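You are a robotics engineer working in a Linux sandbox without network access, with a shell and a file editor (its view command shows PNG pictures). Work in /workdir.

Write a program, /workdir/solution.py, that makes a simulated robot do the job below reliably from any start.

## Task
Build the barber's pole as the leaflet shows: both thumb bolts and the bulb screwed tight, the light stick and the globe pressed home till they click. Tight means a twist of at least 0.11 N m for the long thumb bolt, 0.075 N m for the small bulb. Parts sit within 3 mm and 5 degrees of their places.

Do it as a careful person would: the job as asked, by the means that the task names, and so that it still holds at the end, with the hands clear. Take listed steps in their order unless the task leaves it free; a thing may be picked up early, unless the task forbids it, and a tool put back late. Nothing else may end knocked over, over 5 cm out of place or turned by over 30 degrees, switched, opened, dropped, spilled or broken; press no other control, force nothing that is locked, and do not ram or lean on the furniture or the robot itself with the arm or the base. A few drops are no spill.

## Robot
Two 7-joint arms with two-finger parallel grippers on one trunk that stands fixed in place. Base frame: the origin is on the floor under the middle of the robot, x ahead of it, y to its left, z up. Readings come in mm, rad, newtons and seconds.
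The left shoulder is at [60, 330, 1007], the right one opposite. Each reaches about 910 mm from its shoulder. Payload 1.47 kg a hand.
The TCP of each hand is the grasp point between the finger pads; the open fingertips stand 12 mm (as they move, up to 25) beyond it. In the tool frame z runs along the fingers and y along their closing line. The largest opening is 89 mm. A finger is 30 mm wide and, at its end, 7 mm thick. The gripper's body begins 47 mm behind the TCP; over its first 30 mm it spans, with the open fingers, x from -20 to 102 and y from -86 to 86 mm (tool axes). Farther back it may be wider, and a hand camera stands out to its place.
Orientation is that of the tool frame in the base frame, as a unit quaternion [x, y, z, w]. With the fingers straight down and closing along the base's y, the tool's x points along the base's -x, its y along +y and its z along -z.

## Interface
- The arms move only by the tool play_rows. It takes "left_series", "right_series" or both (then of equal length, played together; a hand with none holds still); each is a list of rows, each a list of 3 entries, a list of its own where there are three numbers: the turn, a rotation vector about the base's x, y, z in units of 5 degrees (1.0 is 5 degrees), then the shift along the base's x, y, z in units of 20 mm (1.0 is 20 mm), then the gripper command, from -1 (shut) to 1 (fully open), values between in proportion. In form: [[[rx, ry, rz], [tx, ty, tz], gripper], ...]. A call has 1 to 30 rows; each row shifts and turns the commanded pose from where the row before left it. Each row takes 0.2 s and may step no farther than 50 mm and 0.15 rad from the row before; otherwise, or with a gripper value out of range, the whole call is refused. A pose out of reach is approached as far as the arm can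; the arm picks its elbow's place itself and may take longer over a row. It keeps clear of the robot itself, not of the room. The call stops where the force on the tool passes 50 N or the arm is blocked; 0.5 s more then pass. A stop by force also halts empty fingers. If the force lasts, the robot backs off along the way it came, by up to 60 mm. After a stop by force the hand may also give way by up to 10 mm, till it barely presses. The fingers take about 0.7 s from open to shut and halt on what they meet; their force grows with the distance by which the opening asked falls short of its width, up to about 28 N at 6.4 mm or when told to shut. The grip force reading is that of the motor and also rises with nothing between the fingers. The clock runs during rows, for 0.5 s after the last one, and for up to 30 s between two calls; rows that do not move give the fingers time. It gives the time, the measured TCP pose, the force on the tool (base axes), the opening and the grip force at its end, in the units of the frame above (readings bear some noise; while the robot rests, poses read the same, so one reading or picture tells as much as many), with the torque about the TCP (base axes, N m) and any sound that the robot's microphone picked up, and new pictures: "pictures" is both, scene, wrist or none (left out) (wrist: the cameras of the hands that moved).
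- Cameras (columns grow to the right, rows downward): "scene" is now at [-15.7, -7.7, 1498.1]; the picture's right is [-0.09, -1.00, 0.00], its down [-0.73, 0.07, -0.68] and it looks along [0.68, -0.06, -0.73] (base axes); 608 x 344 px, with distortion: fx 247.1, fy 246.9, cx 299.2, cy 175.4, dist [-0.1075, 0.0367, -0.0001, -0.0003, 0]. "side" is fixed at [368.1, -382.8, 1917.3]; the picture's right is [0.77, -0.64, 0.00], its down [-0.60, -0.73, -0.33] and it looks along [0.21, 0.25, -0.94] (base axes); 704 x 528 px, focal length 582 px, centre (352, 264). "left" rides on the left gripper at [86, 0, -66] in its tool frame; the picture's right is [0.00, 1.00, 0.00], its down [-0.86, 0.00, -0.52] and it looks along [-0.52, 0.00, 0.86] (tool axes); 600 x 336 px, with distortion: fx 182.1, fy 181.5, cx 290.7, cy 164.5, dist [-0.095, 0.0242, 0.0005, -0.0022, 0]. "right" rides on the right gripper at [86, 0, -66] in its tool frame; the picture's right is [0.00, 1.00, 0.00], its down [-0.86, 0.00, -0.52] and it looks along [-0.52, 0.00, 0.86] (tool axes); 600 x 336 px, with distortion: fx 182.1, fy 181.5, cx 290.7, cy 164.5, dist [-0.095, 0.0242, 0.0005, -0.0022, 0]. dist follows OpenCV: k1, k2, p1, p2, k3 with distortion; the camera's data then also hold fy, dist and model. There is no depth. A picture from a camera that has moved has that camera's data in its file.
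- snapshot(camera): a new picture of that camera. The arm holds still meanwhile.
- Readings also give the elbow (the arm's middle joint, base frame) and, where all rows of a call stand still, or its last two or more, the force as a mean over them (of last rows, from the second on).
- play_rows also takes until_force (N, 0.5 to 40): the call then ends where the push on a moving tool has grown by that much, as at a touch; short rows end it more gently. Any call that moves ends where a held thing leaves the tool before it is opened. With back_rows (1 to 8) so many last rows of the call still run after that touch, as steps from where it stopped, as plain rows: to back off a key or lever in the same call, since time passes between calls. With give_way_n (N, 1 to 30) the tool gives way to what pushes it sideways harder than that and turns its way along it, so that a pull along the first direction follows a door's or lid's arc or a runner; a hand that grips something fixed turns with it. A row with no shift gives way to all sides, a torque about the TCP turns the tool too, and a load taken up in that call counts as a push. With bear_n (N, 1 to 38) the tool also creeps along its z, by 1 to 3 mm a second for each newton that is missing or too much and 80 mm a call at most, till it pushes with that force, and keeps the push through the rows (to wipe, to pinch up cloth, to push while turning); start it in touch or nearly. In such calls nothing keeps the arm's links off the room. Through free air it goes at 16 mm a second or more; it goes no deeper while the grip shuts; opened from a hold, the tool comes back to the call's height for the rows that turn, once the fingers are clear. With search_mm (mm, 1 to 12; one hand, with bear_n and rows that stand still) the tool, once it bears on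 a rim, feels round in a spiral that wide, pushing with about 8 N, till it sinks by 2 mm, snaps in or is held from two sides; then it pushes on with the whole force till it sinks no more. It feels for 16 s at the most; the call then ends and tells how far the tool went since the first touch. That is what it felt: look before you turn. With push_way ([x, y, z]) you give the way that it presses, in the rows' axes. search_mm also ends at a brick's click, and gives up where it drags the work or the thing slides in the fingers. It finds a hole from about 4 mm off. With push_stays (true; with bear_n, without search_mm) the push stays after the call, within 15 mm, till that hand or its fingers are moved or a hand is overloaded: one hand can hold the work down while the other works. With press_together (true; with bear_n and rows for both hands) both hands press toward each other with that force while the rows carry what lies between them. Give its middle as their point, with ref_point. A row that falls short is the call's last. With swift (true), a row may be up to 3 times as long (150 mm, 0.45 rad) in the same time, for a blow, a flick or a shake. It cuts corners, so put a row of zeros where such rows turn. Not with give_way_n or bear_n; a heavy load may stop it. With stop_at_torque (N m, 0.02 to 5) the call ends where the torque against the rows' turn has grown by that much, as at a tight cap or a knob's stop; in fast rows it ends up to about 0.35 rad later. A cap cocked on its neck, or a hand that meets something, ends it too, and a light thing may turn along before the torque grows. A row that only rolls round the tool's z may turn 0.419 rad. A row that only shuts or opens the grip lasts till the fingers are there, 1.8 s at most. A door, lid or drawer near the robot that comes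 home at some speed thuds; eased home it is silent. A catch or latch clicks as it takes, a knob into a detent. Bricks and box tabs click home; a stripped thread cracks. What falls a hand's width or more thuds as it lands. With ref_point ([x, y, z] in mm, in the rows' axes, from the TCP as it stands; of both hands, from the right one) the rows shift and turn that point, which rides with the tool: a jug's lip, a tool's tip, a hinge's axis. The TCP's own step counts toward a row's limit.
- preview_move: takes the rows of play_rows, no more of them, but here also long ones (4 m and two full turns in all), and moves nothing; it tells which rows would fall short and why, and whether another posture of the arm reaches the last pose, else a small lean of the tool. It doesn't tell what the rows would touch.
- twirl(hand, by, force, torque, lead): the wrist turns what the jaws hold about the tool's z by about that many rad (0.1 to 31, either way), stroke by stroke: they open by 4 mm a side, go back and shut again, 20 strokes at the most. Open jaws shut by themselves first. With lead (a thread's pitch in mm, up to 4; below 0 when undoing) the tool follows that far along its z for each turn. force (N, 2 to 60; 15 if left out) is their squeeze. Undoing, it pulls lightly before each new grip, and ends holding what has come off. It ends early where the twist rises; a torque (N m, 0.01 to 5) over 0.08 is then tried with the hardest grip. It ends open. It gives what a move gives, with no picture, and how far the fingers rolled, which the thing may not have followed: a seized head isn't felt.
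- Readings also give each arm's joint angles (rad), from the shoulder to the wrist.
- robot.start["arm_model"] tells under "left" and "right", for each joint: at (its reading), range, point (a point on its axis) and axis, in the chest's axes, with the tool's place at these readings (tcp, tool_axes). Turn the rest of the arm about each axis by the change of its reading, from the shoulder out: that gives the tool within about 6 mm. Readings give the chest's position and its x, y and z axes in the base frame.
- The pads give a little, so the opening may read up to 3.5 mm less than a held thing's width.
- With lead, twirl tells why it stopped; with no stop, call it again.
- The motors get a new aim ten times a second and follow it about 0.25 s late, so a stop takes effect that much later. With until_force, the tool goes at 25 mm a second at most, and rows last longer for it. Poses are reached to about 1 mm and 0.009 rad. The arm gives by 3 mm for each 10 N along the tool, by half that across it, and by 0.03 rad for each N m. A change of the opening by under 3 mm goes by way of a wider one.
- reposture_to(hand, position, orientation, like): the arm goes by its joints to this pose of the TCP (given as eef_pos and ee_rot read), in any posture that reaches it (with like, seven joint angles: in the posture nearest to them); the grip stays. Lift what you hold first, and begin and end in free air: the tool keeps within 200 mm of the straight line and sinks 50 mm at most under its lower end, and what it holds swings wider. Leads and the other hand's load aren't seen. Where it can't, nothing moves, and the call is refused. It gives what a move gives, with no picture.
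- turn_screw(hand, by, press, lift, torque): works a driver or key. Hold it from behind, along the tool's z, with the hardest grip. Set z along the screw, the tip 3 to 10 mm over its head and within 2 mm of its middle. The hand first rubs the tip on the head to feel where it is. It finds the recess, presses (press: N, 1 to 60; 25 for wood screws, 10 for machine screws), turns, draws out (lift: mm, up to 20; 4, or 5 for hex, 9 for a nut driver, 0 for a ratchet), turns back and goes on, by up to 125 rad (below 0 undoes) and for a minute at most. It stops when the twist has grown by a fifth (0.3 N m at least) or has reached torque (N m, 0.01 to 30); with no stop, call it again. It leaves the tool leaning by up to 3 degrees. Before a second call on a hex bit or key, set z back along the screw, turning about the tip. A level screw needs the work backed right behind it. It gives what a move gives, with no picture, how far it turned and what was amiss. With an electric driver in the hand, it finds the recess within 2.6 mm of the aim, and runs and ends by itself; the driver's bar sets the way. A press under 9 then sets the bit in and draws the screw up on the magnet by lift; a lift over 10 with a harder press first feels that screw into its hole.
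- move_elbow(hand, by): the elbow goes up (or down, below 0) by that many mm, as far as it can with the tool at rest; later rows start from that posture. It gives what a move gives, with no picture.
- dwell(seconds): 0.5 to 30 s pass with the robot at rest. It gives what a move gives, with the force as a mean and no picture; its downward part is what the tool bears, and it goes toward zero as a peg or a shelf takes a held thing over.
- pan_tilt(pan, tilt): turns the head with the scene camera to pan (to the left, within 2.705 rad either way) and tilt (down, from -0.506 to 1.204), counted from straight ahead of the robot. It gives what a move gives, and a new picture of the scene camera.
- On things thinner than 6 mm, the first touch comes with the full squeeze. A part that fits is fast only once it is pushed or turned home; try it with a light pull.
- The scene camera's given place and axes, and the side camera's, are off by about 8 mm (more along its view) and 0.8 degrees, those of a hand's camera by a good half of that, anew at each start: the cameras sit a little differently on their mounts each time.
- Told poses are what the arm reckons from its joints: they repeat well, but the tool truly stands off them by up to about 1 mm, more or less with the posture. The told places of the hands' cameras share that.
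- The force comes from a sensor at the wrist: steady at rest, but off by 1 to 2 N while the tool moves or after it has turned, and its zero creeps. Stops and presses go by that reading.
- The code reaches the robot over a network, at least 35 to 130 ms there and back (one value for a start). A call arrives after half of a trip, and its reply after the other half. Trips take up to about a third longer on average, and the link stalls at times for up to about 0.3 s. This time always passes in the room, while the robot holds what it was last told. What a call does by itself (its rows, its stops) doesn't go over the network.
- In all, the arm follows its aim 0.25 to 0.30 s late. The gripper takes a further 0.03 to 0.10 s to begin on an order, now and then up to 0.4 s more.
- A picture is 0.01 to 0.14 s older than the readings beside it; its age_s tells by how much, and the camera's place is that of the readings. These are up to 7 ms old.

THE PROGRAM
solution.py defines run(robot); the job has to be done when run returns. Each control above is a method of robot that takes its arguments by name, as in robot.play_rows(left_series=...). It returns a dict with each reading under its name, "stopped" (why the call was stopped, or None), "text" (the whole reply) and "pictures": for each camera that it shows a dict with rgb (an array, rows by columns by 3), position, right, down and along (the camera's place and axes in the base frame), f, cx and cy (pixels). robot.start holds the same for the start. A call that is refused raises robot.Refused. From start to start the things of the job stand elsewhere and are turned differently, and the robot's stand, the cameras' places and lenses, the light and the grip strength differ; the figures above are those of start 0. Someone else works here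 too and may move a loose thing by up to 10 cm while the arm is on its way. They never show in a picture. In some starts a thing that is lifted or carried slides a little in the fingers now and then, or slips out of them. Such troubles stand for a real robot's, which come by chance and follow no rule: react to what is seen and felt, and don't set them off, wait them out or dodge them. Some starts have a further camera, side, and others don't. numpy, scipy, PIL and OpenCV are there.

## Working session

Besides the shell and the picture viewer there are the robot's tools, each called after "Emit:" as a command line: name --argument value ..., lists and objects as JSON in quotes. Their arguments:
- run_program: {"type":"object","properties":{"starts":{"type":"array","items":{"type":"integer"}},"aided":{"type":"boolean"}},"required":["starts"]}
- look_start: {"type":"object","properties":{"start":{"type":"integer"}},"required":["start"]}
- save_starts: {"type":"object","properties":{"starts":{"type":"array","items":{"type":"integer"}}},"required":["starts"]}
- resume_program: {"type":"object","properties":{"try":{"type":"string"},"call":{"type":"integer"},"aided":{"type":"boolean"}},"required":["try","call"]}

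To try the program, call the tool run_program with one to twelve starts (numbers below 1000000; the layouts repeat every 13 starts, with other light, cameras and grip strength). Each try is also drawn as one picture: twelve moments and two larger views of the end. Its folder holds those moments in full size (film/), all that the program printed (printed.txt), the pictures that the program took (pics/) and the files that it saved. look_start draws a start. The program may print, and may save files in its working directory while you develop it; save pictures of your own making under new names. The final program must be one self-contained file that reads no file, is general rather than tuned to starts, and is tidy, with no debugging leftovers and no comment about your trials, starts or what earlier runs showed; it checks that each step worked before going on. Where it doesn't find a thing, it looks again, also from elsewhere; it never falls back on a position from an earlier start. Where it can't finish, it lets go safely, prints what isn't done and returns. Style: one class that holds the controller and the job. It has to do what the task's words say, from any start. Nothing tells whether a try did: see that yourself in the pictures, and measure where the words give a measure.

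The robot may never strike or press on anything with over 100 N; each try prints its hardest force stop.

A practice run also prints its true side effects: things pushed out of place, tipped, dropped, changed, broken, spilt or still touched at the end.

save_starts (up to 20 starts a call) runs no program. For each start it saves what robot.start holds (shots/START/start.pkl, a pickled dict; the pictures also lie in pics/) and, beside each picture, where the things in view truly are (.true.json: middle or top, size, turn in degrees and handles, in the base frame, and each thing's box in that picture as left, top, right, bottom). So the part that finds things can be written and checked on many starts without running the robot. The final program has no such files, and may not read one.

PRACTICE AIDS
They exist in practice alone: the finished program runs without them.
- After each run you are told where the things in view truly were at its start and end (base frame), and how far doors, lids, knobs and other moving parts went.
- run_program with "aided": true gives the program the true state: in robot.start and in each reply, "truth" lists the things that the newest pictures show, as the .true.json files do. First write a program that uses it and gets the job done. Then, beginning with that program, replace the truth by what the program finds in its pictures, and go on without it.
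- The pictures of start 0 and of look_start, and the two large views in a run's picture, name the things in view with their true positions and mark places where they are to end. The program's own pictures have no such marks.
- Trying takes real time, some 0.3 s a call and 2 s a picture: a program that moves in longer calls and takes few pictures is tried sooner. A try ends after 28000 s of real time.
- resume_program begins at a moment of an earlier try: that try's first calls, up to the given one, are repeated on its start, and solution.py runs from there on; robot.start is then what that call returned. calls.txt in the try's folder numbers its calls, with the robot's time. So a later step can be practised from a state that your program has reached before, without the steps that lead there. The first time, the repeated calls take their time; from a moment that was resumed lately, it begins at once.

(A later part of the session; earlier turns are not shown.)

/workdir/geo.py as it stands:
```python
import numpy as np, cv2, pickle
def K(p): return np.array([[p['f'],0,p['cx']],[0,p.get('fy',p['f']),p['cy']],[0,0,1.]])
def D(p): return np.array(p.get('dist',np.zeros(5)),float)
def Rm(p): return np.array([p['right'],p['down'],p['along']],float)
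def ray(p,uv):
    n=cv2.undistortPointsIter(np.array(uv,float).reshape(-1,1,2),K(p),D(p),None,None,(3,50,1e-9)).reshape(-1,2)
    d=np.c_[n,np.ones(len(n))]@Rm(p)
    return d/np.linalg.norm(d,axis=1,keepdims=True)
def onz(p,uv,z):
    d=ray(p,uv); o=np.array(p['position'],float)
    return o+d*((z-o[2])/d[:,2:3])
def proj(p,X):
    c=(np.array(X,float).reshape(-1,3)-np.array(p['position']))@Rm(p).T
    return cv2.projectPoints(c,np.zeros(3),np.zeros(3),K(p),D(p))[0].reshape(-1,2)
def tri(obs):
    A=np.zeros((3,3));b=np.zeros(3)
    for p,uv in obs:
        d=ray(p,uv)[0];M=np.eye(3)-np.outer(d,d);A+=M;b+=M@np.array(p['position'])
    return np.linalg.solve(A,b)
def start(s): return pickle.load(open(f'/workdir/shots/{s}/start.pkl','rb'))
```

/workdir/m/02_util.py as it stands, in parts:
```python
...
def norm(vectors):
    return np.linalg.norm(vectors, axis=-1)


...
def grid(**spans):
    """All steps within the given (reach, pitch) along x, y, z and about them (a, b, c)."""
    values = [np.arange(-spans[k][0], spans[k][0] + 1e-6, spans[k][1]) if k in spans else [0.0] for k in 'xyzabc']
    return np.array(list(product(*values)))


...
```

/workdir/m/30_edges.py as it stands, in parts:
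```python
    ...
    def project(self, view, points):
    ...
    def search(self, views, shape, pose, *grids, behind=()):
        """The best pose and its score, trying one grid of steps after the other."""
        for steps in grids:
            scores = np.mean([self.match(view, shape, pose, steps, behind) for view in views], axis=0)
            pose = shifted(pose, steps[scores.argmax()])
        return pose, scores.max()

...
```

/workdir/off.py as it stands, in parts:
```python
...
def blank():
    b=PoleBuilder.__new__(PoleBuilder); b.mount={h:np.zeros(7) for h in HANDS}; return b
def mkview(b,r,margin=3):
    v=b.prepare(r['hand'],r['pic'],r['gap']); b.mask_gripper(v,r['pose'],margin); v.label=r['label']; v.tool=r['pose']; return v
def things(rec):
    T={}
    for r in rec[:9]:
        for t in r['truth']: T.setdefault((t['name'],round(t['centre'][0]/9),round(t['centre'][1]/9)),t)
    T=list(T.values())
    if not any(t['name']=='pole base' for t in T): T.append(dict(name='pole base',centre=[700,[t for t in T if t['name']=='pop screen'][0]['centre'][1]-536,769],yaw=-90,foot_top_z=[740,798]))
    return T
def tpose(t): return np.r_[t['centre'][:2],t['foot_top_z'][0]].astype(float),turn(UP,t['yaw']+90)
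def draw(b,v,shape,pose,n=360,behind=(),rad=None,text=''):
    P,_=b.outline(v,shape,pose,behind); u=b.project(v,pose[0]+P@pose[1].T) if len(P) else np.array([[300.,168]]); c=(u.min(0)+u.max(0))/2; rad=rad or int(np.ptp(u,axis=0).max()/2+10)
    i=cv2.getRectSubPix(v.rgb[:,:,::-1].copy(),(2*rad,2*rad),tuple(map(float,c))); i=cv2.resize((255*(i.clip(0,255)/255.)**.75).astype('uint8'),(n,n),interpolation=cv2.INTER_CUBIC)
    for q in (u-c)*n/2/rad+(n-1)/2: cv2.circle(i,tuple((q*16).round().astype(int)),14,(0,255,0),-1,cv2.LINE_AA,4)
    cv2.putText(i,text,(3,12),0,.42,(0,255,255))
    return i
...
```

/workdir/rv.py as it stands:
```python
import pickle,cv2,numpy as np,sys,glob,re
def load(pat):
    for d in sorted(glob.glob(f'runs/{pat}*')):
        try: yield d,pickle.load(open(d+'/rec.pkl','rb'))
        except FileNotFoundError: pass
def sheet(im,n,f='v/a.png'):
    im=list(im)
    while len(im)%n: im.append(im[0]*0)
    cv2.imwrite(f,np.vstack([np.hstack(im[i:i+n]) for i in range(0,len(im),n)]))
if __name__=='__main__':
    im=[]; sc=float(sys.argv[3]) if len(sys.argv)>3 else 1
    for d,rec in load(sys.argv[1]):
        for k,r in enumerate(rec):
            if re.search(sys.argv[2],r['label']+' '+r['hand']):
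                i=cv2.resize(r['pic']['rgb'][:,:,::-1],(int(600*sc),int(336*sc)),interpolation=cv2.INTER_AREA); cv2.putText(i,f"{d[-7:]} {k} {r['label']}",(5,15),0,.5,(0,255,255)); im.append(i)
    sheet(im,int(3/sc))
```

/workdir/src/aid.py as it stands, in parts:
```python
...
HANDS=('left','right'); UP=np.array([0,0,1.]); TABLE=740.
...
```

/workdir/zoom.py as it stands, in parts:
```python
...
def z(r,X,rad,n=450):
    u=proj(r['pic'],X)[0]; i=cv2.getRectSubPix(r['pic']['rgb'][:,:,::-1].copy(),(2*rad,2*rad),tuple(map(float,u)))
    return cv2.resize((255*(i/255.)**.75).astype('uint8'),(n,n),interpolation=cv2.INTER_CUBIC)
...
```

```bash
cd /workdir && cat j9.py && echo '#### j6' && cat j6.py && echo '#### j7' && cat j7.py && echo '#### t1' && cat t1.py && echo "### zoom" && cat zoom.py && cat shots/5/pics/*scene*.true.json | head -c 5000
```

```text
import traceback
def balls(gap):
    y,t=gap/2,tip(gap)
    rods=[((x,y+4,t-4,4),(x,y+6,t-36,6)) for x in(-10.5,0,10.5)]
    rods+=[((x,y+11,t-46,10),(x,y+28,t-63,12)) for x in(-8,8)]+[((x,y+28,t-63,13),(x,40,-95,13)) for x in(-8,8)]
    rods+=[((0,15,-67,20),(0,25,-90,22)),((0,15,-115,38),(0,0,-150,42)),((0,0,-150,45),(0,0,-270,50)),((86,0,-65,18),(86,25,-65,18)),((86,10,-75,20),(35,10,-140,22)),((76,0,-247,55),(76,40,-247,55))]
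    b=np.vstack([np.linspace(a,c,6) for a,c in rods]); return np.vstack([b,b*(1,-1,1,1)])
def clearance(p,R,gap,obs):
    b=balls(gap); c=p+b[:,:3]@R.T
    dr=np.linalg.norm(c[:,None,:2]-obs[:,:2],axis=2)-obs[:,2]; dz=c[:,2:]-obs[:,3]
    d=np.where((dr>0)&(dz>0),np.hypot(dr,dz),np.maximum(dr,dz))-b[:,3:]
    return d.min()
CAM=np.array([86,0,-66.])
def job(b):
    log=open('log.txt','w')
    try:
        for h in HANDS:
            if b.pose(h)[0][2]<1050: b.rows(h,(0,0,1060-b.pose(h)[0][2]))
            b.park(h)
        T={}
        def see():
            for t in b.rec[-1]['truth']: T[t['name'],round(t['centre'][0]/20),round(t['centre'][1]/20)]=t
        for h in HANDS: b.snap(h,'park'); see()
        o=b.call('snapshot',camera='scene'); b.rec.append(dict(label='scene',hand='scene',pic=o['pictures']['scene'],truth=o['truth'])); see()
        y=[t for t in T.values() if t['name']=='pop screen'][0]['centre'][1]-536; T['b']=dict(name='pole base',centre=[700,y,769],yaw=-90,size=[144,144,58],foot_top_z=[740,798]); T['m']=dict(name='mic',centre=[660,y+570,769],yaw=-90,size=[150,150,58],foot_top_z=[740,900])
        base=[t for t in T.values() if t['name']=='pole base'][0]; C=np.r_[base['centre'][:2],0]; f=spin(UP,np.radians(base['yaw']+90)); fw,s=f[:,0],f[:,1]
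        def view(h,cam,yaw,lean,label,roll=0,gap=None):
            R=tool_axes(yaw,lean); p=cam-R@CAM; R=R@spin(UP,np.radians(roll))
            if b.slack(h,p,R)<8 or (p[2]<960 and clearance(p,R,89,obs)<12): print('skip',h,label,b.slack(h,p,R),file=log); return False
            p0=b.pose(h)[0]
            if min(p0[2],p[2])<960:
                top=np.r_[p[:2],max(p[2],975)]
                if b.slack(h,top,R)<5: return False
                if p0[2]<960: b.rows(h,(0,0,975-p0[2]),step=45)
                b.travel(h,top,R); b.move(h,p,R,step=45)
            else: b.travel(h,p,R)
            b.snap(h,label); b.rec[-1]['q']=b.now[h+'_joint angles']; see(); return True
        both=np.linalg.norm((C-b.shoulder('left'))[:2])<800
        for h in HANDS[::-1]:
            if h=='left' and not both: continue
            for dy in ((-380,-190,0) if h=='right' else (380,190,0)) + (() if both else (190,380)):
                cam=C+s*dy-(40 if both or dy>-100 else -100)*fw+1100*UP; view(h,cam,b.radial(h,cam),36,'survey')
            b.park(h)
        obs=[]
        for t in T.values():
            r=spin(UP,np.radians(t['yaw'])); sx,sy=t['size'][:2]; m=min(sx,sy); ax=r[:,0] if sx>sy else r[:,1]
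            for k in np.linspace(-.5,.5,5): obs.append([*(np.array(t['centre'])+ax*k*abs(sx-sy))[:2],m/2,t['foot_top_z'][1]])
        obs=np.array(obs)
        for h in HANDS:
            if h=='left' and not both: continue
            y=b.radial(h,C); d=spin(UP,np.radians(y))[:,0]
            view(h,C+1090*UP,y,31,'cal high')
            for r in (-70,70): view(h,C+1060*UP-20*d,y,22,'cal roll',r)
            for dy in (-45,45,0): view(h,C+950*UP,y+dy,31,'cal low') or view(h,C+1000*UP,y+dy,31,'cal low')
            view(h,C+960*UP,y,55,'cal lean') or view(h,C+1010*UP,y,55,'cal lean')
            for t in list(T.values()):
                if t['name'] not in G or t.get('done'): continue
                X=np.r_[t['centre'][:2],t['foot_top_z'][1]]
                if both and (X[1]>0)!=(h=='left'): continue
                t['done']=True; near=np.linalg.norm((X-b.shoulder(h))[:2])<420
                any(view(h,X+up*UP,b.radial(h,X),lean,'look '+t['name']) for up in (150,190,230,270,310) for lean in ((15,) if near else (30,40,50)))
            b.rows(h,(0,0,max(0,1000-b.pose(h)[0][2]))); b.park(h); b.grip(h,14); b.snap(h,'fingers')
    except Exception: traceback.print_exc(file=log); print('failed')
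    log.close()
#### j6
import time
T0=time.time()
def yaw(b,h): R=b.pose(h)[1]; return np.degrees(np.arctan2(R[0,1],-R[1,1]))
def state(b,h,name,i,tag):
    t=b.truth(name,i); c=b.truth('brass collar'); o=b.now
    print(tag,f"w{time.time()-T0:.0f} t",o['t'],'F',o[h+'_force'],'T',o[h+'_torque'],'gap',o[h+'_finger_gap'],o[h+'_finger_force'],t['centre'],t['yaw'],t['tilt'],'col',c['centre'][:2],c['yaw'],'tcp',o[h+'_eef_pos'],'j7',o[h+'_joint angles'][6],(o['stopped'] or '')[:17])
def least(b,h,p,s=10):
    return next(l for l in np.arange(0,30,.5) if b.slack(h,p,tool_axes(b.radial(h,p),l))>s)
def roll(b,h,a,step=.41,pre=0,**k):
    z=b.pose(h)[1][:,2]; m=int(np.ceil(abs(a)/step))
    return b.call('play_rows',**{h+'_series':[[[0,0,0],[0,0,0],b.jaw[h]]]*pre+[[list(z*np.degrees(a)/5/m),[0,0,0],b.jaw[h]]]*m},**k)
def screw(b,h,n,i,z,w,tq,incs):
    t=b.truth(n,i); X=np.r_[t['centre'][:2],0]; p=X+(z+tip(w))*UP; lean=least(b,h,p+10*UP); A=tool_axes(b.radial(h,X),lean); p=X+(z+6)*UP-A[:,2]*(tip(w)-6); print('lean',lean,p)
    b.travel(h,X+(z+65)*UP,tool_axes(b.radial(h,X),25)); b.snap(h,'above set '+n); b.grip(h,w+10)
    b.move(h,p+20*UP,A); b.move(h,p,A); state(b,h,n,i,'at'); b.snap(h,'at set '+n)
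    for a in (-1.57,-.83):
        b.jaw[h]=(w-2.5)/44.5-1; b.call('play_rows',**{h+'_series':[[[0,0,0],[0,0,0],b.jaw[h]]]*4},give_way_n=1); state(b,h,n,i,'cen')
        b.jaw[h]=(w+8)/44.5-1; roll(b,h,a,pre=1); state(b,h,n,i,'  op')
    for k in range(7):
        b.jaw[h]=(w-3)/44.5-1; roll(b,h,4.8,pre=1); state(b,h,n,i,k)
        b.jaw[h]=(w+8)/44.5-1
        if b.now[h+'_torque'][2]-np.dot(b.now[h+'_torque'][:2],A[:2,2])>tq: break
        roll(b,h,-4.8,pre=1); state(b,h,n,i,' back')
    a=Rotation.from_matrix(b.pose(h)[1].T@A).as_rotvec()[2]
    roll(b,h,a-.3,pre=1); b.grip(h,0); state(b,h,n,i,' hard')
    for k in range(incs):
        b.rows(h,(0,0,0),(0,0,-np.radians(3))); state(b,h,n,i,'   inc')
    b.grip(h,w+8); state(b,h,n,i,'open'); b.rows(h,(0,0,25)); b.move(h,X+(z+75)*UP,tool_axes(b.radial(h,X),25)); b.snap(h,'after '+n)
def job(b):
    L,R='left','right'; n='long thumb bolt'; X=np.array([701,48,0])
    b.rows(R,(0,0,50))
    G[n]=(20,160,0,173)
    b.pick(R,n,30,1,lift=975); b.bring(R,X+936*UP,10); b.seek(R,X,925)
    for k in range(6):
        z=b.foot(R)[2]
        if z<803: break
        b.down(R,min(z-800,110),4,give_way_n=1); b.tp(n,1)
    b.grip(R,27); b.tp(n,1); b.rows(R,(0,0,60)); b.park(R)
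    screw(b,L,n,1,944,20,.06,5)
    b.park(L)
    n='small bulb'; C=np.r_[b.truth('pole crown')['centre'][:2],0]
    b.pick(R,n,28,lift=990); b.bring(R,C+958*UP); b.seek(R,C,955); b.release(R)
    screw(b,R,n,0,b.truth(n)['foot_top_z'][1]-24,22,.05,8)
    n='white globe'; C=np.r_[b.truth('pole crown')['centre'][:2],0]
    b.pick(R,n,30,lift=1010); b.bring(R,C+b.truth('small bulb')['foot_top_z'][1]*UP); b.down(R,60); b.tp(n)
    for f in (6,10,15,22): b.down(R,15,f,step=1); b.tp(n)
    b.release(R); b.park(R)
    n='name plate'; t=b.truth(n); foot=np.r_[t['centre'][:2],749]; A=tool_axes(t['yaw']+270,-22); b.off=b.offset(n,-22); p=foot-A@b.off; b.name=(n,0)
    b.travel(R,foot+(0,0,110),tool_axes(t['yaw']+90,30)); b.snap(R,'look plate')
    b.travel(R,p+200*UP,A); print(b.now['right_joint angles']); b.grip(R,70); b.move(R,p+50*UP,A); b.snap(R,'above '+n); b.move(R,p+12*UP,A); b.move(R,p,step=5,until_force=3); b.show(R,'at'); b.grip(R,0); b.show(R,'shut'); b.tp(n); b.snap(R,'shut '+n)
    b.rows(R,(0,0,40),step=8); b.rows(R,(0,0,80)); b.tp(n)
    t=b.truth('pole crown'); t['yaw']-=180; f=spin(UP,np.radians(t['yaw']-90))[:,0]; S=np.r_[t['centre'][:2],0]+46*f; A=tool_axes(t['yaw']+270,-22); print(S)
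    b.move(R,S+860*UP+60*f-A@b.off,A); b.move(R,S+810*UP+30*f-A@b.off,A); b.snap(R,'back '+n); b.move(R,S+800*UP-A@b.off,A,until_force=3); b.show(R,'over'); b.snap(R,'over '+n); b.tp(n)
    b.seek(R,S,780); b.tp(n); b.down(R,10,6); b.tp(n); b.grip(R,60); b.tp(n); b.rows(R,40*f+40*UP); b.snap(R,'after '+n)
#### j7
import time
T0=time.time()
def yaw(b,h): R=b.pose(h)[1]; return np.degrees(np.arctan2(R[0,1],-R[1,1]))
def state(b,h,name,i,tag):
    t=b.truth(name,i); c=b.truth('brass collar'); o=b.now
    print(tag,f"w{time.time()-T0:.0f} t",o['t'],'F',o[h+'_force'],'T',o[h+'_torque'],'gap',o[h+'_finger_gap'],o[h+'_finger_force'],t['centre'],t['yaw'],t['tilt'],'col',c['centre'][:2],c['yaw'],'tcp',o[h+'_eef_pos'],'j7',o[h+'_joint angles'][6],(o['stopped'] or '')[:17])
def least(b,h,p,s=10):
    return next(l for l in np.arange(0,30,.5) if b.slack(h,p,tool_axes(b.radial(h,p),l))>s)
def roll(b,h,a,step=.41,pre=0,**k):
    z=b.pose(h)[1][:,2]; m=int(np.ceil(abs(a)/step))
    return b.call('play_rows',**{h+'_series':[[[0,0,0],[0,0,0],b.jaw[h]]]*pre+[[list(z*np.degrees(a)/5/m),[0,0,0],b.jaw[h]]]*m},**k)
def screw(b,h,n,i,z,w,tq,incs):
    t=b.truth(n,i); X=np.r_[t['centre'][:2],0]; p=X+(z+tip(w))*UP; lean=least(b,h,p+10*UP); A=tool_axes(b.radial(h,X),lean); p=X+(z+6)*UP-A[:,2]*(tip(w)-6); print('lean',lean,p)
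    b.travel(h,X+(z+65)*UP,tool_axes(b.radial(h,X),25)); b.snap(h,'above set '+n); b.grip(h,w+10)
    b.move(h,p+20*UP,A); b.move(h,p,A); state(b,h,n,i,'at'); b.snap(h,'at set '+n)
    for a in (-1.57,-.83):
        b.jaw[h]=(w-2.5)/44.5-1; b.call('play_rows',**{h+'_series':[[[0,0,0],[0,0,0],b.jaw[h]]]*4},give_way_n=1); state(b,h,n,i,'cen')
        b.jaw[h]=(w+8)/44.5-1; roll(b,h,a,pre=1); state(b,h,n,i,'  op')
    for k in range(7):
        b.jaw[h]=(w-3)/44.5-1; roll(b,h,4.8,pre=1); state(b,h,n,i,k)
        b.jaw[h]=(w+8)/44.5-1
        if b.now[h+'_torque'][2]-np.dot(b.now[h+'_torque'][:2],A[:2,2])>tq: break
        roll(b,h,-4.8,pre=1); state(b,h,n,i,' back')
    a=Rotation.from_matrix(b.pose(h)[1].T@A).as_rotvec()[2]
    roll(b,h,a-.3,pre=1); b.grip(h,0); state(b,h,n,i,' hard')
    for k in range(incs):
        b.rows(h,(0,0,0),(0,0,-np.radians(3))); state(b,h,n,i,'   inc')
    b.grip(h,w+8); state(b,h,n,i,'open'); b.rows(h,(0,0,25)); b.move(h,X+(z+75)*UP,tool_axes(b.radial(h,X),25)); b.snap(h,'after '+n)
def job(b):
    L,R='left','right'; n='long thumb bolt'; X=np.array([701,48,0])
    b.rows(R,(0,0,50))
    n='small bulb'; C=np.r_[b.truth('pole crown')['centre'][:2],0]
    b.pick(R,n,28,lift=990); b.bring(R,C+958*UP); b.seek(R,C,955); b.release(R)
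    screw(b,R,n,0,b.truth(n)['foot_top_z'][1]-24,22,.04,2)
    n='white globe'; C=np.r_[b.truth('pole crown')['centre'][:2],0]
    b.pick(R,n,42,lift=1010); b.bring(R,C+b.truth('small bulb')['foot_top_z'][1]*UP); b.down(R,60); b.tp(n)
    for f in (6,10,15,22): b.down(R,15,f,step=1); b.tp(n)
    b.release(R); b.park(R)
    n='name plate'; t=b.truth(n); foot=np.r_[t['centre'][:2],749]; A=tool_axes(t['yaw']+270,-22); b.off=b.offset(n,-22); p=foot-A@b.off; b.name=(n,0)
    b.travel(R,foot+(0,0,110),tool_axes(t['yaw']+90,30)); b.snap(R,'look plate')
    b.travel(R,p+200*UP,A); print(b.now['right_joint angles']); b.grip(R,70); b.move(R,p+50*UP,A); b.snap(R,'above '+n); b.move(R,p+12*UP,A); b.move(R,p,step=5,until_force=3); b.show(R,'at'); b.grip(R,0); b.show(R,'shut'); b.tp(n); b.snap(R,'shut '+n)
    b.rows(R,(0,0,40),step=8); b.rows(R,(0,0,80)); b.tp(n)
    t=b.truth('pole crown'); t['yaw']-=180; f=spin(UP,np.radians(t['yaw']-90))[:,0]; S=np.r_[t['centre'][:2],0]+46*f; A=tool_axes(t['yaw']+270,-22); print(S)
    b.move(R,S+860*UP+60*f-A@b.off,A); b.move(R,S+810*UP+30*f-A@b.off,A); b.snap(R,'back '+n); b.move(R,S+800*UP-A@b.off,A,until_force=3); b.show(R,'over'); b.snap(R,'over '+n); b.tp(n)
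    b.seek(R,S,780); b.tp(n); b.down(R,10,6); b.tp(n); b.grip(R,60); b.tp(n); b.rows(R,40*f+40*UP); b.snap(R,'after '+n)
#### t1
from off import *
M={};it=[];S=[]
for d,rec in load('018'):
    b=blank(); T=things(rec); B=tpose([t for t in T if t['name']=='pole base'][0])
    for h in HANDS:
        V=[mkview(b,r,12) for r in rec if r['hand']==h and r['label'].startswith('cal')]
        if not V: continue
        p=b.fit_mount(h,V,B); M[d[-2:],h]=(b.mount[h].copy(),p)
        each=np.array([b.refine([v],BASE,p,(3,3,0,0,0,2))[0]-p[0] for v in V])
        S.append(np.r_[b.mount[h],p[0]-B[0],heading(p[1][:,0])-heading(B[1][:,0]),norm(each).mean()])
        if int(d[-2:])%2: it+=[(b,v,p) for v in V]
print(np.mean(S,0),np.std(S,0),sep='\n'); rims(it,BASE); pickle.dump(M,open('mounts.pkl','wb'))
### zoom
from rv import *
from geo import proj
def z(r,X,rad,n=450):
    u=proj(r['pic'],X)[0]; i=cv2.getRectSubPix(r['pic']['rgb'][:,:,::-1].copy(),(2*rad,2*rad),tuple(map(float,u)))
    return cv2.resize((255*(i/255.)**.75).astype('uint8'),(n,n),interpolation=cv2.INTER_CUBIC)
if __name__=='__main__':
    rec=next(load('018_start18'))[1]; B=(700,10,776); K=(702,-280,770)
    L={r['label']+r['hand'][0]:r for r in rec}
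    sheet([z(L['cal lowr'],B,90),z(L['cal rollr'],B,60),z(rec[34],B,55),z(rec[29],(660,0,776),110),z(rec[29],(680,-250,760),120),z(L['look name plater'],K,90),z(L['look light stickr'],K,90),z(L['look pole crownl'],(670,188,760),75)],4)
{"time_s": 0.0, "things": [{"name": "drive ring", "centre": [649.0, -129.0, 750.0], "size": [39.0, 39.0, 20.0], "yaw": -35.0, "tilt": 0, "foot_top_z": [740.0, 760.0], "box": [338, 181, 349, 191]}, {"name": "striped drum", "centre": [538.0, 166.0, 799.0], "size": [38.0, 38.0, 118.0], "yaw": -66.0, "tilt": 0, "foot_top_z": [740.0, 858.0], "box": [251, 183, 267, 214]}, {"name": "top bush", "centre": [554.0, 321.0, 748.0], "size": [38.0, 38.0, 16.0], "yaw": -30.0, "tilt": 0, "foot_top_z": [740.0, 756.0], "box": [213, 198, 224, 209]}, {"name": "clear tube", "centre": [807.0, 436.0, 815.0], "size": [50.0, 50.0, 150.0], "yaw": 110.0, "tilt": 0, "foot_top_z": [740.0, 889.0], "box": [190, 131, 211, 157]}, {"name": "brass collar", "centre": [632.0, 332.0, 749.0], "size": [59.0, 59.0, 18.0], "yaw": 94.0, "tilt": 0, "foot_top_z": [740.0, 758.0], "box": [212, 180, 226, 195]}, {"name": "hollow pillar", "centre": [739.0, -300.0, 820.0], "size": [14.0, 14.0, 142.0], "yaw": -80.0, "tilt": 0, "foot_top_z": [749.0, 891.0], "box": [385, 140, 395, 166]}, {"name": "hollow pillar", "centre": [749.0, -351.0, 820.0], "size": [14.0, 14.0, 142.0], "yaw": -80.0, "tilt": 0, "foot_top_z": [749.0, 891.0], "box": [397, 139, 409, 164]}, {"name": "pole crown", "centre": [670.0, 188.0, 759.0], "size": [114.0, 58.0, 38.0], "yaw": 147.0, "tilt": 0, "foot_top_z": [740.0, 778.0], "box": [248, 170, 270, 190]}, {"name": "name plate", "centre": [660.0, -229.0, 766.0], "size": [50.0, 4.0, 34.0], "yaw": -80.0, "tilt": 0, "foot_top_z": [749.0, 783.0], "box": [364, 177, 378, 184]}, {"name":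 "light stick", "centre": [686.0, -363.0, 813.0], "size": [14.0, 14.0, 128.0], "yaw": -80.0, "tilt": 0, "foot_top_z": [749.0, 877.0], "box": [404, 154, 415, 175]}, {"name": "long thumb bolt", "centre": [721.0, -198.0, 835.0], "size": [20.0, 20.0, 173.0], "yaw": -80.0, "tilt": 0, "foot_top_z": [749.0, 922.0], "box": [362, 136, 370, 161]}, {"name": "long thumb bolt", "centre": [730.0, -249.0, 835.0], "size": [20.0, 20.0, 173.0], "yaw": -80.0, "tilt": 0, "foot_top_z": [749.0, 922.0], "box": [374, 134, 385, 161]}, {"name": "small bulb", "centre": [559.0, -34.0, 761.0], "size": [22.0, 22.0, 43.0], "yaw": -8.0, "tilt": 0, "foot_top_z": [740.0, 783.0], "box": [315, 197, 322, 207]}, {"name": "white globe", "centre": [862.0, -90.0, 772.0], "size": [56.0, 56.0, 65.0], "yaw": 129.0, "tilt": 0, "foot_top_z": [740.0, 805.0], "box": [324, 137, 338, 152]}, {"name": "pole base", "centre": [700.0, 10.0, 769.0], "size": [144.0, 144.0, 58.0], "yaw": -90.0, "tilt": 0, "foot_top_z": [740.0, 798.0], "box": [288, 159, 326, 190]}]}
```

```bash
cd /workdir && python rv.py 018_start18 'park|survey' 1 && ls v | head -30
```

```text
a.png
b.png
```

View /workdir/v/a.png

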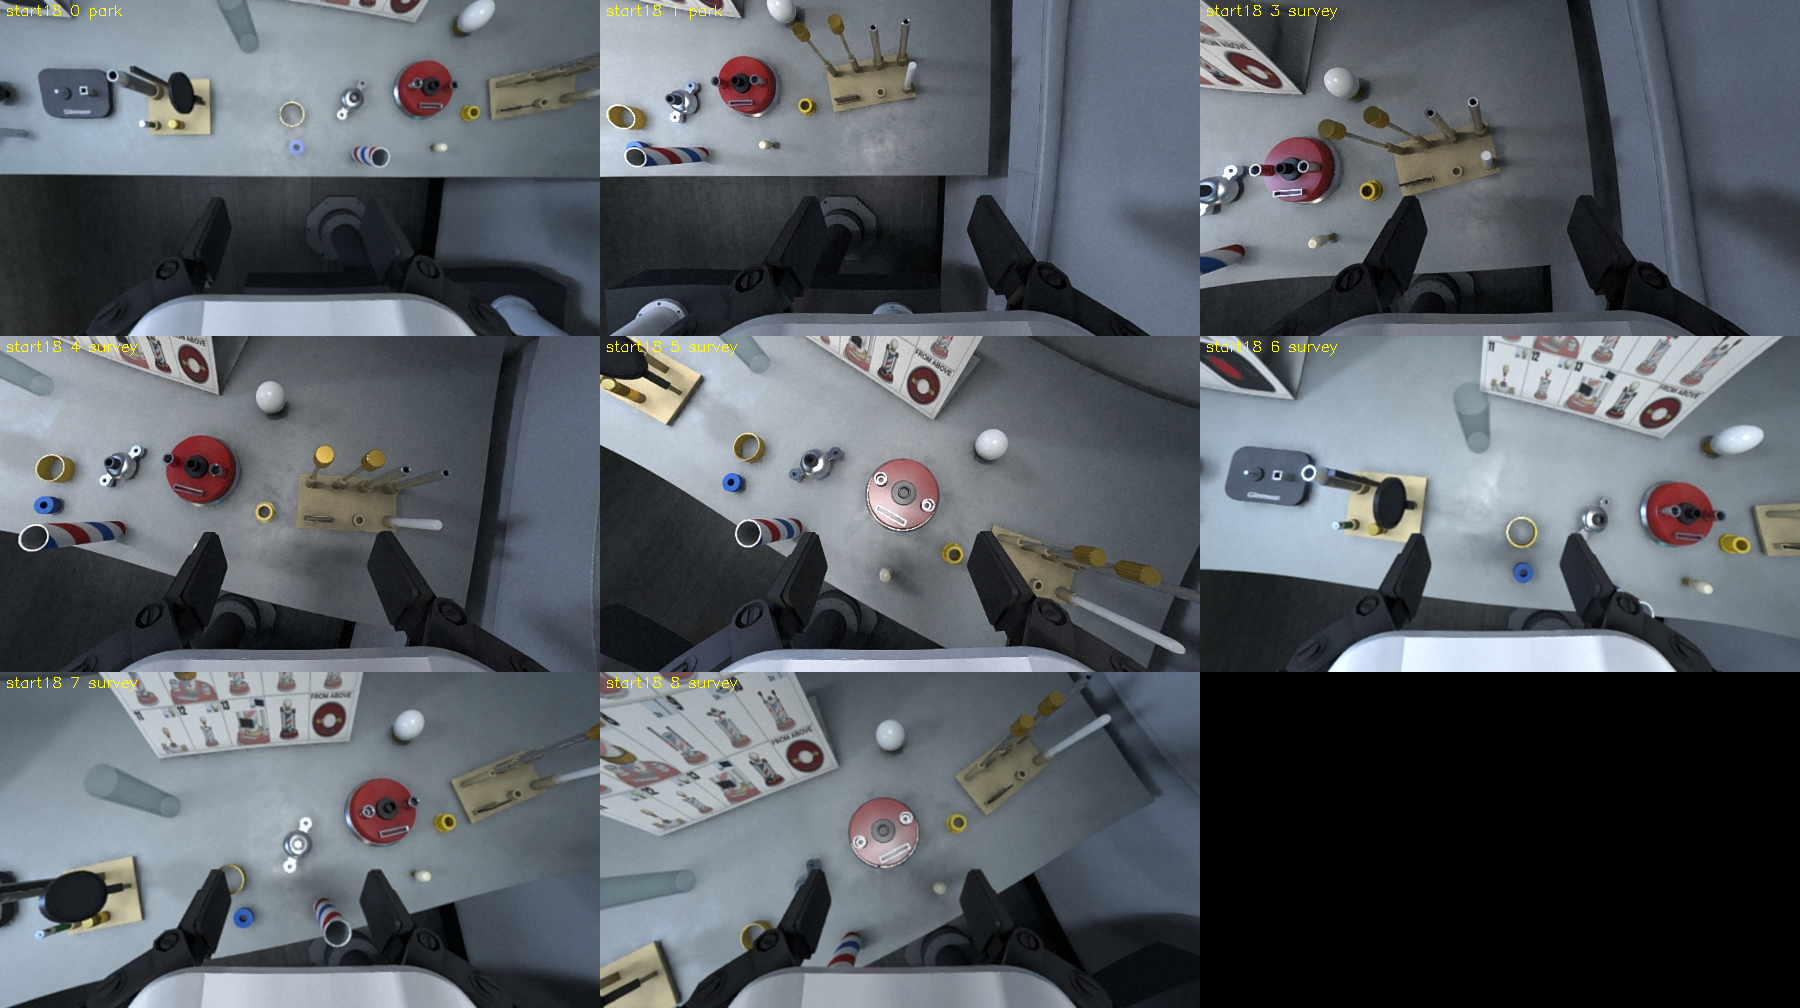

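```bash
cd /workdir && python - <<'E'
from rv import *
for p in ('006','007','014','015'):
    for d,rec in load(p): print(d,[(k,r['hand'][0],r['label']) for k,r in enumerate(rec)])
E
cat > z2.py <<'E'
from zoom import *
recs={d[-2:]:rec for d,rec in load('018')}
im=[]
R=[r for p in ('006','007','014','015') for d,rec in load(p) for r in rec]
for n,rad in (('drive ring',45),('top bush',45),('brass collar',60),('pole crown',90),('small bulb',40),('white globe',70),('striped drum',70),('clear tube',80)):
    for lab in ('above ','at '):
        r=[r for r in R if r['label']==lab+n][0]; t=[t for t in r['truth'] if t['name']==n][0]
        im.append(z(r,t['centre'],int(rad*(1 if lab=='above ' else 1.3)),300))
sheet(im,6)
E
python z2.py
```

```text
runs/006_start5 [(0, 'l', 'cal'), (1, 'l', 'cal'), (2, 'l', 'cal'), (3, 'l', 'cal'), (4, 'l', 'cal'), (5, 'l', 'cal'), (6, 'l', 'cal'), (7, 'r', 'cal'), (8, 'r', 'cal'), (9, 'r', 'cal'), (10, 'r', 'cal'), (11, 'r', 'cal'), (12, 'r', 'cal'), (13, 'r', 'cal'), (14, 'r', 'above drive ring'), (15, 'r', 'at drive ring'), (16, 'r', 'shut drive ring'), (17, 'r', 'back drive ring'), (18, 'r', 'over drive ring'), (19, 'r', 'seated drive ring'), (20, 'r', 'after drive ring'), (21, 'r', 'above light stick'), (22, 'r', 'at light stick'), (23, 'r', 'shut light stick'), (24, 'r', 'back light stick'), (25, 'r', 'over light stick'), (26, 'r', 'seated light stick'), (27, 'r', 'after light stick'), (28, 'l', 'above striped drum'), (29, 'l', 'at striped drum'), (30, 'l', 'shut striped drum'), (31, 'l', 'back striped drum'), (32, 'l', 'over striped drum'), (33, 'l', 'seated striped drum'), (34, 'l', 'after striped drum')]
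runs/007_start5 [(0, 'l', 'above top bush'), (1, 'l', 'at top bush'), (2, 'l', 'shut top bush'), (3, 'l', 'back top bush'), (4, 'l', 'over top bush'), (5, 'l', 'seated top bush'), (6, 'l', 'after top bush'), (7, 'l', 'above clear tube'), (8, 'l', 'at clear tube'), (9, 'l', 'shut clear tube'), (10, 'l', 'back clear tube'), (11, 'l', 'over clear tube'), (12, 'l', 'seated clear tube'), (13, 'l', 'after clear tube'), (14, 'l', 'above brass collar'), (15, 'l', 'at brass collar'), (16, 'l', 'shut brass collar'), (17, 'l', 'back brass collar'), (18, 'l', 'over brass collar'), (19, 'l', 'seated brass collar'), (20, 'l', 'after brass collar'), (21, 'r', 'above hollow pillar'), (22, 'r', 'at hollow pillar'), (23, 'r', 'shut hollow pillar'), (24, 'r', 'back hollow pillar'), (25, 'r', 'over hollow pillar'), (26, 'r', 'seated hollow pillar'), (27, 'r', 'after hollow pillar'), (28, 'r', 'above hollow pillar'), (29, 'r', 'at hollow pillar'), (30, 'r', 'shut hollow pillar'), (31, 'r', 'back hollow pillar'), (32, 'r', 'over hollow pillar'), (33, 'r', 'seated hollow pillar'), (34, 'r', 'after hollow pillar'), (35, 'l', 'above pole crown'), (36, 'l', 'at pole crown'), (37, 'l', 'shut pole crown'), (38, 'l', 'back pole crown'), (39, 'l', 'over pole crown'), (40, 'l', 'seated pole crown'), (41, 'l', 'after pole crown')]
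runs/014_start5 [(0, 'r', 'above long thumb bolt'), (1, 'r', 'at long thumb bolt'), (2, 'r', 'shut long thumb bolt'), (3, 'r', 'back long thumb bolt'), (4, 'r', 'over long thumb bolt'), (5, 'l', 'above set long thumb bolt'), (6, 'l', 'at set long thumb bolt'), (7, 'l', 'after long thumb bolt'), (8, 'r', 'above small bulb'), (9, 'r', 'at small bulb'), (10, 'r', 'shut small bulb'), (11, 'r', 'back small bulb'), (12, 'r', 'over small bulb'), (13, 'r', 'seated small bulb'), (14, 'r', 'after small bulb'), (15, 'r', 'above set small bulb'), (16, 'r', 'at set small bulb'), (17, 'r', 'after small bulb')]
runs/015_start5 [(0, 'r', 'above small bulb'), (1, 'r', 'at small bulb'), (2, 'r', 'shut small bulb'), (3, 'r', 'back small bulb'), (4, 'r', 'over small bulb'), (5, 'r', 'seated small bulb'), (6, 'r', 'after small bulb'), (7, 'r', 'above set small bulb'), (8, 'r', 'at set small bulb'), (9, 'r', 'after small bulb'), (10, 'r', 'above white globe'), (11, 'r', 'at white globe'), (12, 'r', 'shut white globe'), (13, 'r', 'back white globe'), (14, 'r', 'over white globe'), (15, 'r', 'seated white globe'), (16, 'r', 'after white globe'), (17, 'r', 'look plate')]
```

View /workdir/v/a.png

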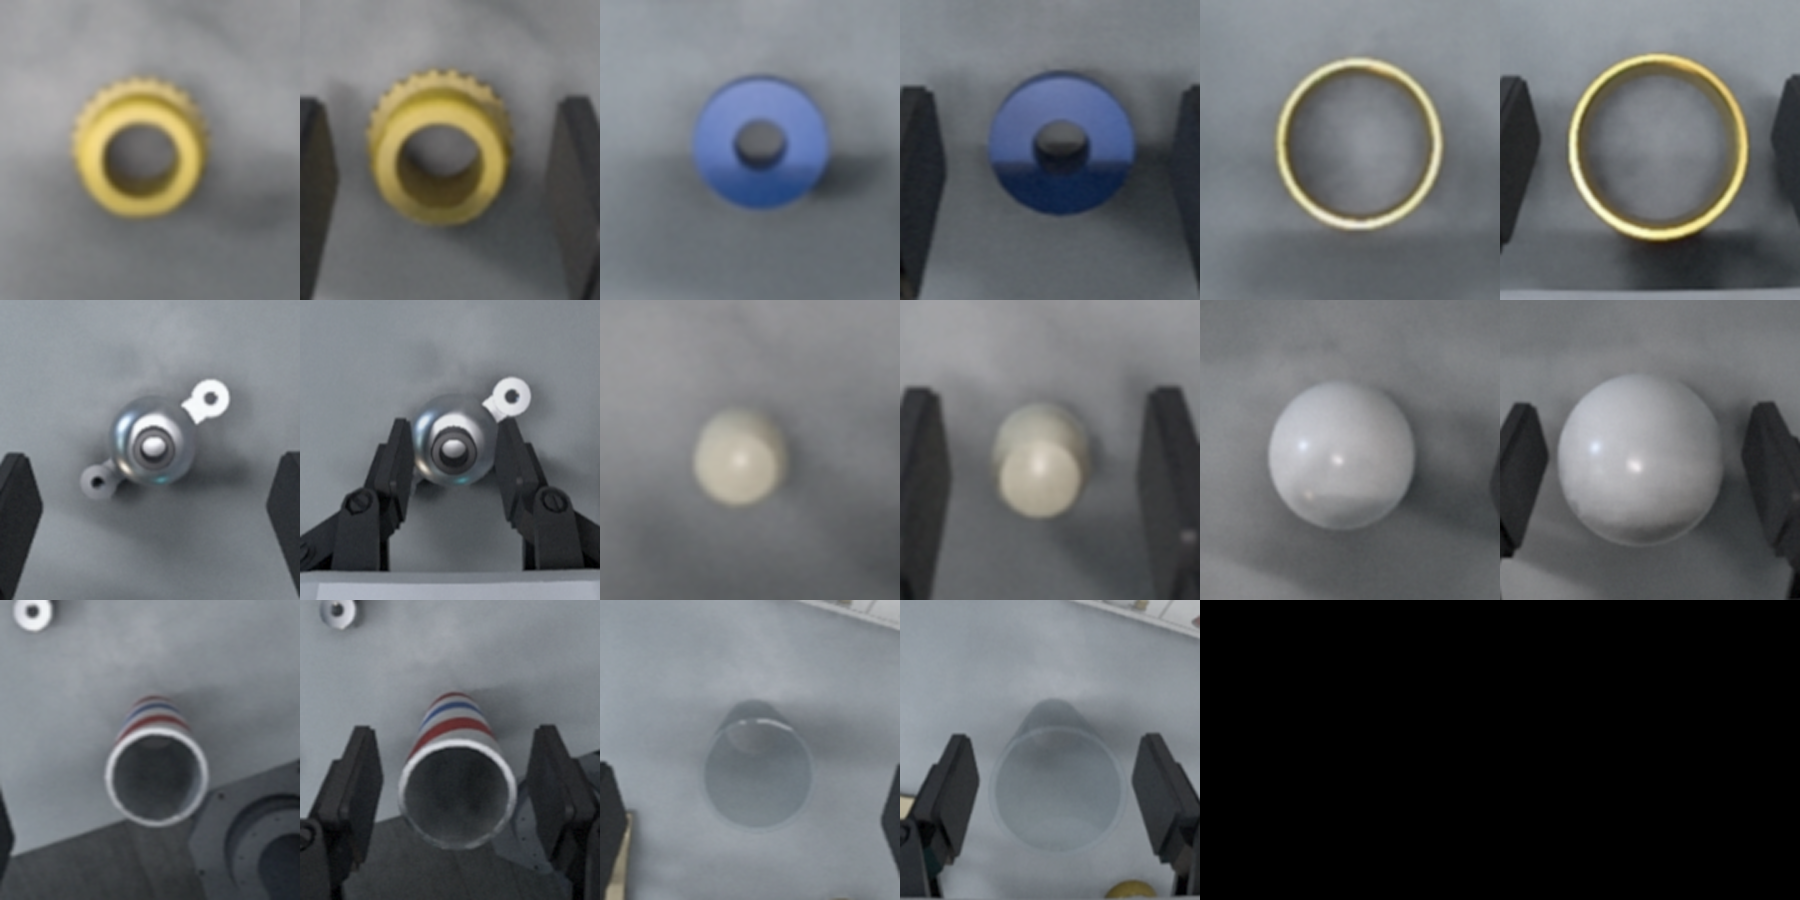

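```bash
cd /workdir && cat > m/01_shapes.py <<'E'

# Shapes are lists of solids (kind, x, y, bottom, top, a, b), in mm from the middle of a thing's foot,
# with x toward the back of the table. A rod, glass or ball has radius a and bore b; a box has half sides a and b.
BASE = [('rod', 0, 0, 11, 30, 63.5, 0), ('rod', 0, 0, 33, 36.5, 61.7, 0), ('rod', 0, 0, 36, 40, 22, 0),
        ('rod', 0, 0, 43, 58, 10.8, 7.8), ('rod', 0, 45, 36, 58, 10.8, 7.8), ('rod', 0, -45, 36, 58, 10.8, 7.8),
        ('box', -46.5, 0, 36, 44.7, 4.7, 28.9)]
BASE = [('rod', 0, 0, 10, 36, 62, 0), ('rod', 0, 0, 36, 40, 22, 0),
        ('rod', 0, 0, 43, 58, 10.8, 7.8), ('rod', 0, 45, 36, 58, 10.8, 7.8), ('rod', 0, -45, 36, 58, 10.8, 7.8),
        ('box', -46.5, 0, 36, 44.7, 4.7, 28.9), ('box', -46.5, 0, 36, 44.7, 2.5, 26)]
SHAPES = {
    'ring': [('rod', 0, 0, 0, 5, 19, 11.5), ('rod', 0, 0, 5, 20, 16.5, 11.5)],
    'stick': [('rod', 0, 0, 0, 128, 7, 0)],
    'drum': [('rod', 0, 0, 0, 118, 19, 17)],
    'bush': [('rod', 0, 0, 0, 6, 16.5, 7.5), ('rod', 0, 0, 6, 16, 19, 7.5)],
    'tube': [('glass', 0, 0, 0, 150, 25, 0)],
    'collar': [('rod', 0, 0, 0, 18, 29.5, 26)],
    'pillar': [('rod', 0, 0, 0, 142, 7, 4)],
    'crown': [('rod', 0, 0, 0, 14, 29, 0), ('rod', 0, 0, 24, 38, 11.7, 7.5),
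              ('rod', 0, 45, 0, 15, 12, 4), ('rod', 0, -45, 0, 15, 12, 4)],
    'bolt': [('rod', 0, 0, 0, 155, 3.5, 0), ('rod', 0, 0, 155, 173, 10, 0)],
    'bulb': [('rod', 0, 0, 0, 14, 7, 0), ('ball', 0, 0, 14, 36, 11, 0), ('ball', 0, 0, 27, 43, 8, 0)],
    'globe': [('rod', 0, 0, 0, 12, 16, 0), ('ball', 0, 0, 9, 65, 28, 0)],
    'plate': [('box', 0, 0, 0, 34, 2, 25)],
}
E
cat >> off.py <<'E'
NAMES={'ring':'drive ring','stick':'light stick','drum':'striped drum','bush':'top bush','tube':'clear tube','collar':'brass collar','pillar':'hollow pillar','crown':'pole crown','bolt':'long thumb bolt','bulb':'small bulb','globe':'white globe','plate':'name plate'}
def data(pat='018'):
    M=pickle.load(open('mounts.pkl','rb'))
    for d,rec in load(pat):
        b=blank(); b.base={}
        for h in HANDS:
            if (d[-2:],h) in M: b.mount[h],b.base[h]=M[d[-2:],h]
        yield d[-2:],b,rec,things(rec)
E
python t1.py
cat > z3.py <<'E'
from off import *
best={}
for s,b,rec,T in data():
    for r in rec:
        if r['hand']=='scene': continue
        v=None
        for n in ('bulb','globe','crown','bolt','plate','stick'):
            for t in T:
                if t['name']!=NAMES[n]: continue
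                d=np.array(r['pic']['position'])-t['centre']; el=np.degrees(np.arctan2(d[2],norm(d[:2])))
                if not 25<el<55: continue
                v=v or mkview(b,r); u=b.project(v,np.array(t['centre'],float))
                if 120<u[0]<480 and 40<u[1]<190: best.setdefault(n,[]).append((norm(d)+2*el,draw(b,v,SHAPES[n],b.search([v],SHAPES[n],tpose(t),grid(x=(4,.5),y=(4,.5)))[0],300,text=n+s)))
sheet([i for n in best for _,i in sorted(best[n],key=lambda x:x[0])[:3]],6)
E
python z3.py
```

```text
[-0.71 -0.76  0.76 -0.31  0.1   0.02  0.    0.16  0.06 -0.02 -0.03  0.21]
[2.79 2.16 4.58 0.29 0.27 0.35 0.   0.87 0.92 0.54 0.2  0.07]
   ('rod', 0, 0, 10, 36, 62, 0) 0 n 4740 dr,dz [-0.52  1.42] dr -0.04 w 0.97 mad 0.44
   ('rod', 0, 0, 10, 36, 62, 0) 1 n 526 dr,dz [2.11 0.92] dr 2.02 w 0.99 mad 0.23
   ('rod', 0, 0, 10, 36, 62, 0) 2 n 312 dr,dz [-0.68  0.  ] dr -0.71 w 0.99 mad 1.68
   ('rod', 0, 0, 36, 40, 22, 0) 0 n 4991 dr,dz [ 0.48 -1.21] dr 0.33 w 0.98 mad 0.15
   ('rod', 0, 0, 36, 40, 22, 0) 1 n 1439 dr,dz [0.52 2.3 ] dr 0.37 w 0.99 mad 0.13
   ('rod', 0, 0, 43, 58, 10.8, 7.8) 0 n 2457 dr,dz [-0.08  1.49] dr -0.00 w 0.87 mad 0.23
   ('rod', 0, 0, 43, 58, 10.8, 7.8) 1 n 1820 dr,dz [ 0.52 -3.43] dr 0.30 w 0.96 mad 0.25
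   ('rod', 0, 0, 43, 58, 10.8, 7.8) 2 n 397 dr,dz [-0.08  2.  ] dr -0.51 w 0.95 mad 0.15
   ('rod', 0, 0, 43, 58, 10.8, 7.8) 3 n 156 dr,dz [0.1 0. ] dr 0.10 w 0.76 mad 0.31
   ('rod', 0, 45, 36, 58, 10.8, 7.8) 0 n 2314 dr,dz [ 0.16 -0.73] dr 0.14 w 0.97 mad 0.27
   ('rod', 0, 45, 36, 58, 10.8, 7.8) 1 n 1738 dr,dz [ 0.31 -0.41] dr 0.27 w 0.97 mad 0.47
   ('rod', 0, 45, 36, 58, 10.8, 7.8) 2 n 1237 dr,dz [-0.15 -1.28] dr 0.05 w 0.96 mad 0.30
   ('rod', 0, 45, 36, 58, 10.8, 7.8) 3 n 880 dr,dz [-0.25 -0.  ] dr -0.25 w 0.97 mad 0.43
   ('rod', 0, -45, 36, 58, 10.8, 7.8) 0 n 2303 dr,dz [ 0.17 -0.77] dr 0.16 w 0.98 mad 0.23
   ('rod', 0, -45, 36, 58, 10.8, 7.8) 1 n 1741 dr,dz [ 0.33 -1.24] dr 0.26 w 0.96 mad 0.57
   ('rod', 0, -45, 36, 58, 10.8, 7.8) 2 n 1255 dr,dz [-0.06 -0.5 ] dr 0.02 w 0.97 mad 0.28
   ('rod', 0, -45, 36, 58, 10.8, 7.8) 3 n 887 dr,dz [-0.17 -0.  ] dr -0.17 w 0.99 mad 0.35
   ('box', -46.5, 0, 36, 44.7, 4.7, 28.9) 0 n 1106 dr,dz [-0.38 -0.97] dr -0.20 w 0.98 mad 0.27
   ('box', -46.5, 0, 36, 44.7, 4.7, 28.9) 1 n 159 dr,dz [-0.06  0.02] dr -0.06 w 0.94 mad 0.20
   ('box', -46.5, 0, 36, 44.7, 4.7, 28.9) 2 n 1093 dr,dz [-0.13 -0.32] dr -0.20 w 0.99 mad 0.24
   ('box', -46.5, 0, 36, 44.7, 4.7, 28.9) 3 n 161 dr,dz [ 0.01 -0.52] dr -0.07 w 1.00 mad 0.23
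   ('box', -46.5, 0, 36, 44.7, 2.5, 26) 0 n 1021 dr,dz [0.81 5.26] dr 1.13 w 0.86 mad 0.48
   ('box', -46.5, 0, 36, 44.7, 2.5, 26) 1 n 79 dr,dz [-0.24  0.56] dr -0.18 w 0.99 mad 0.28
   ('box', -46.5, 0, 36, 44.7, 2.5, 26) 2 n 1015 dr,dz [-1.25  1.06] dr -1.02 w 0.99 mad 0.22
   ('box', -46.5, 0, 36, 44.7, 2.5, 26) 3 n 80 dr,dz [-0.48 -0.47] dr -0.53 w 1.00 mad 0.47
```

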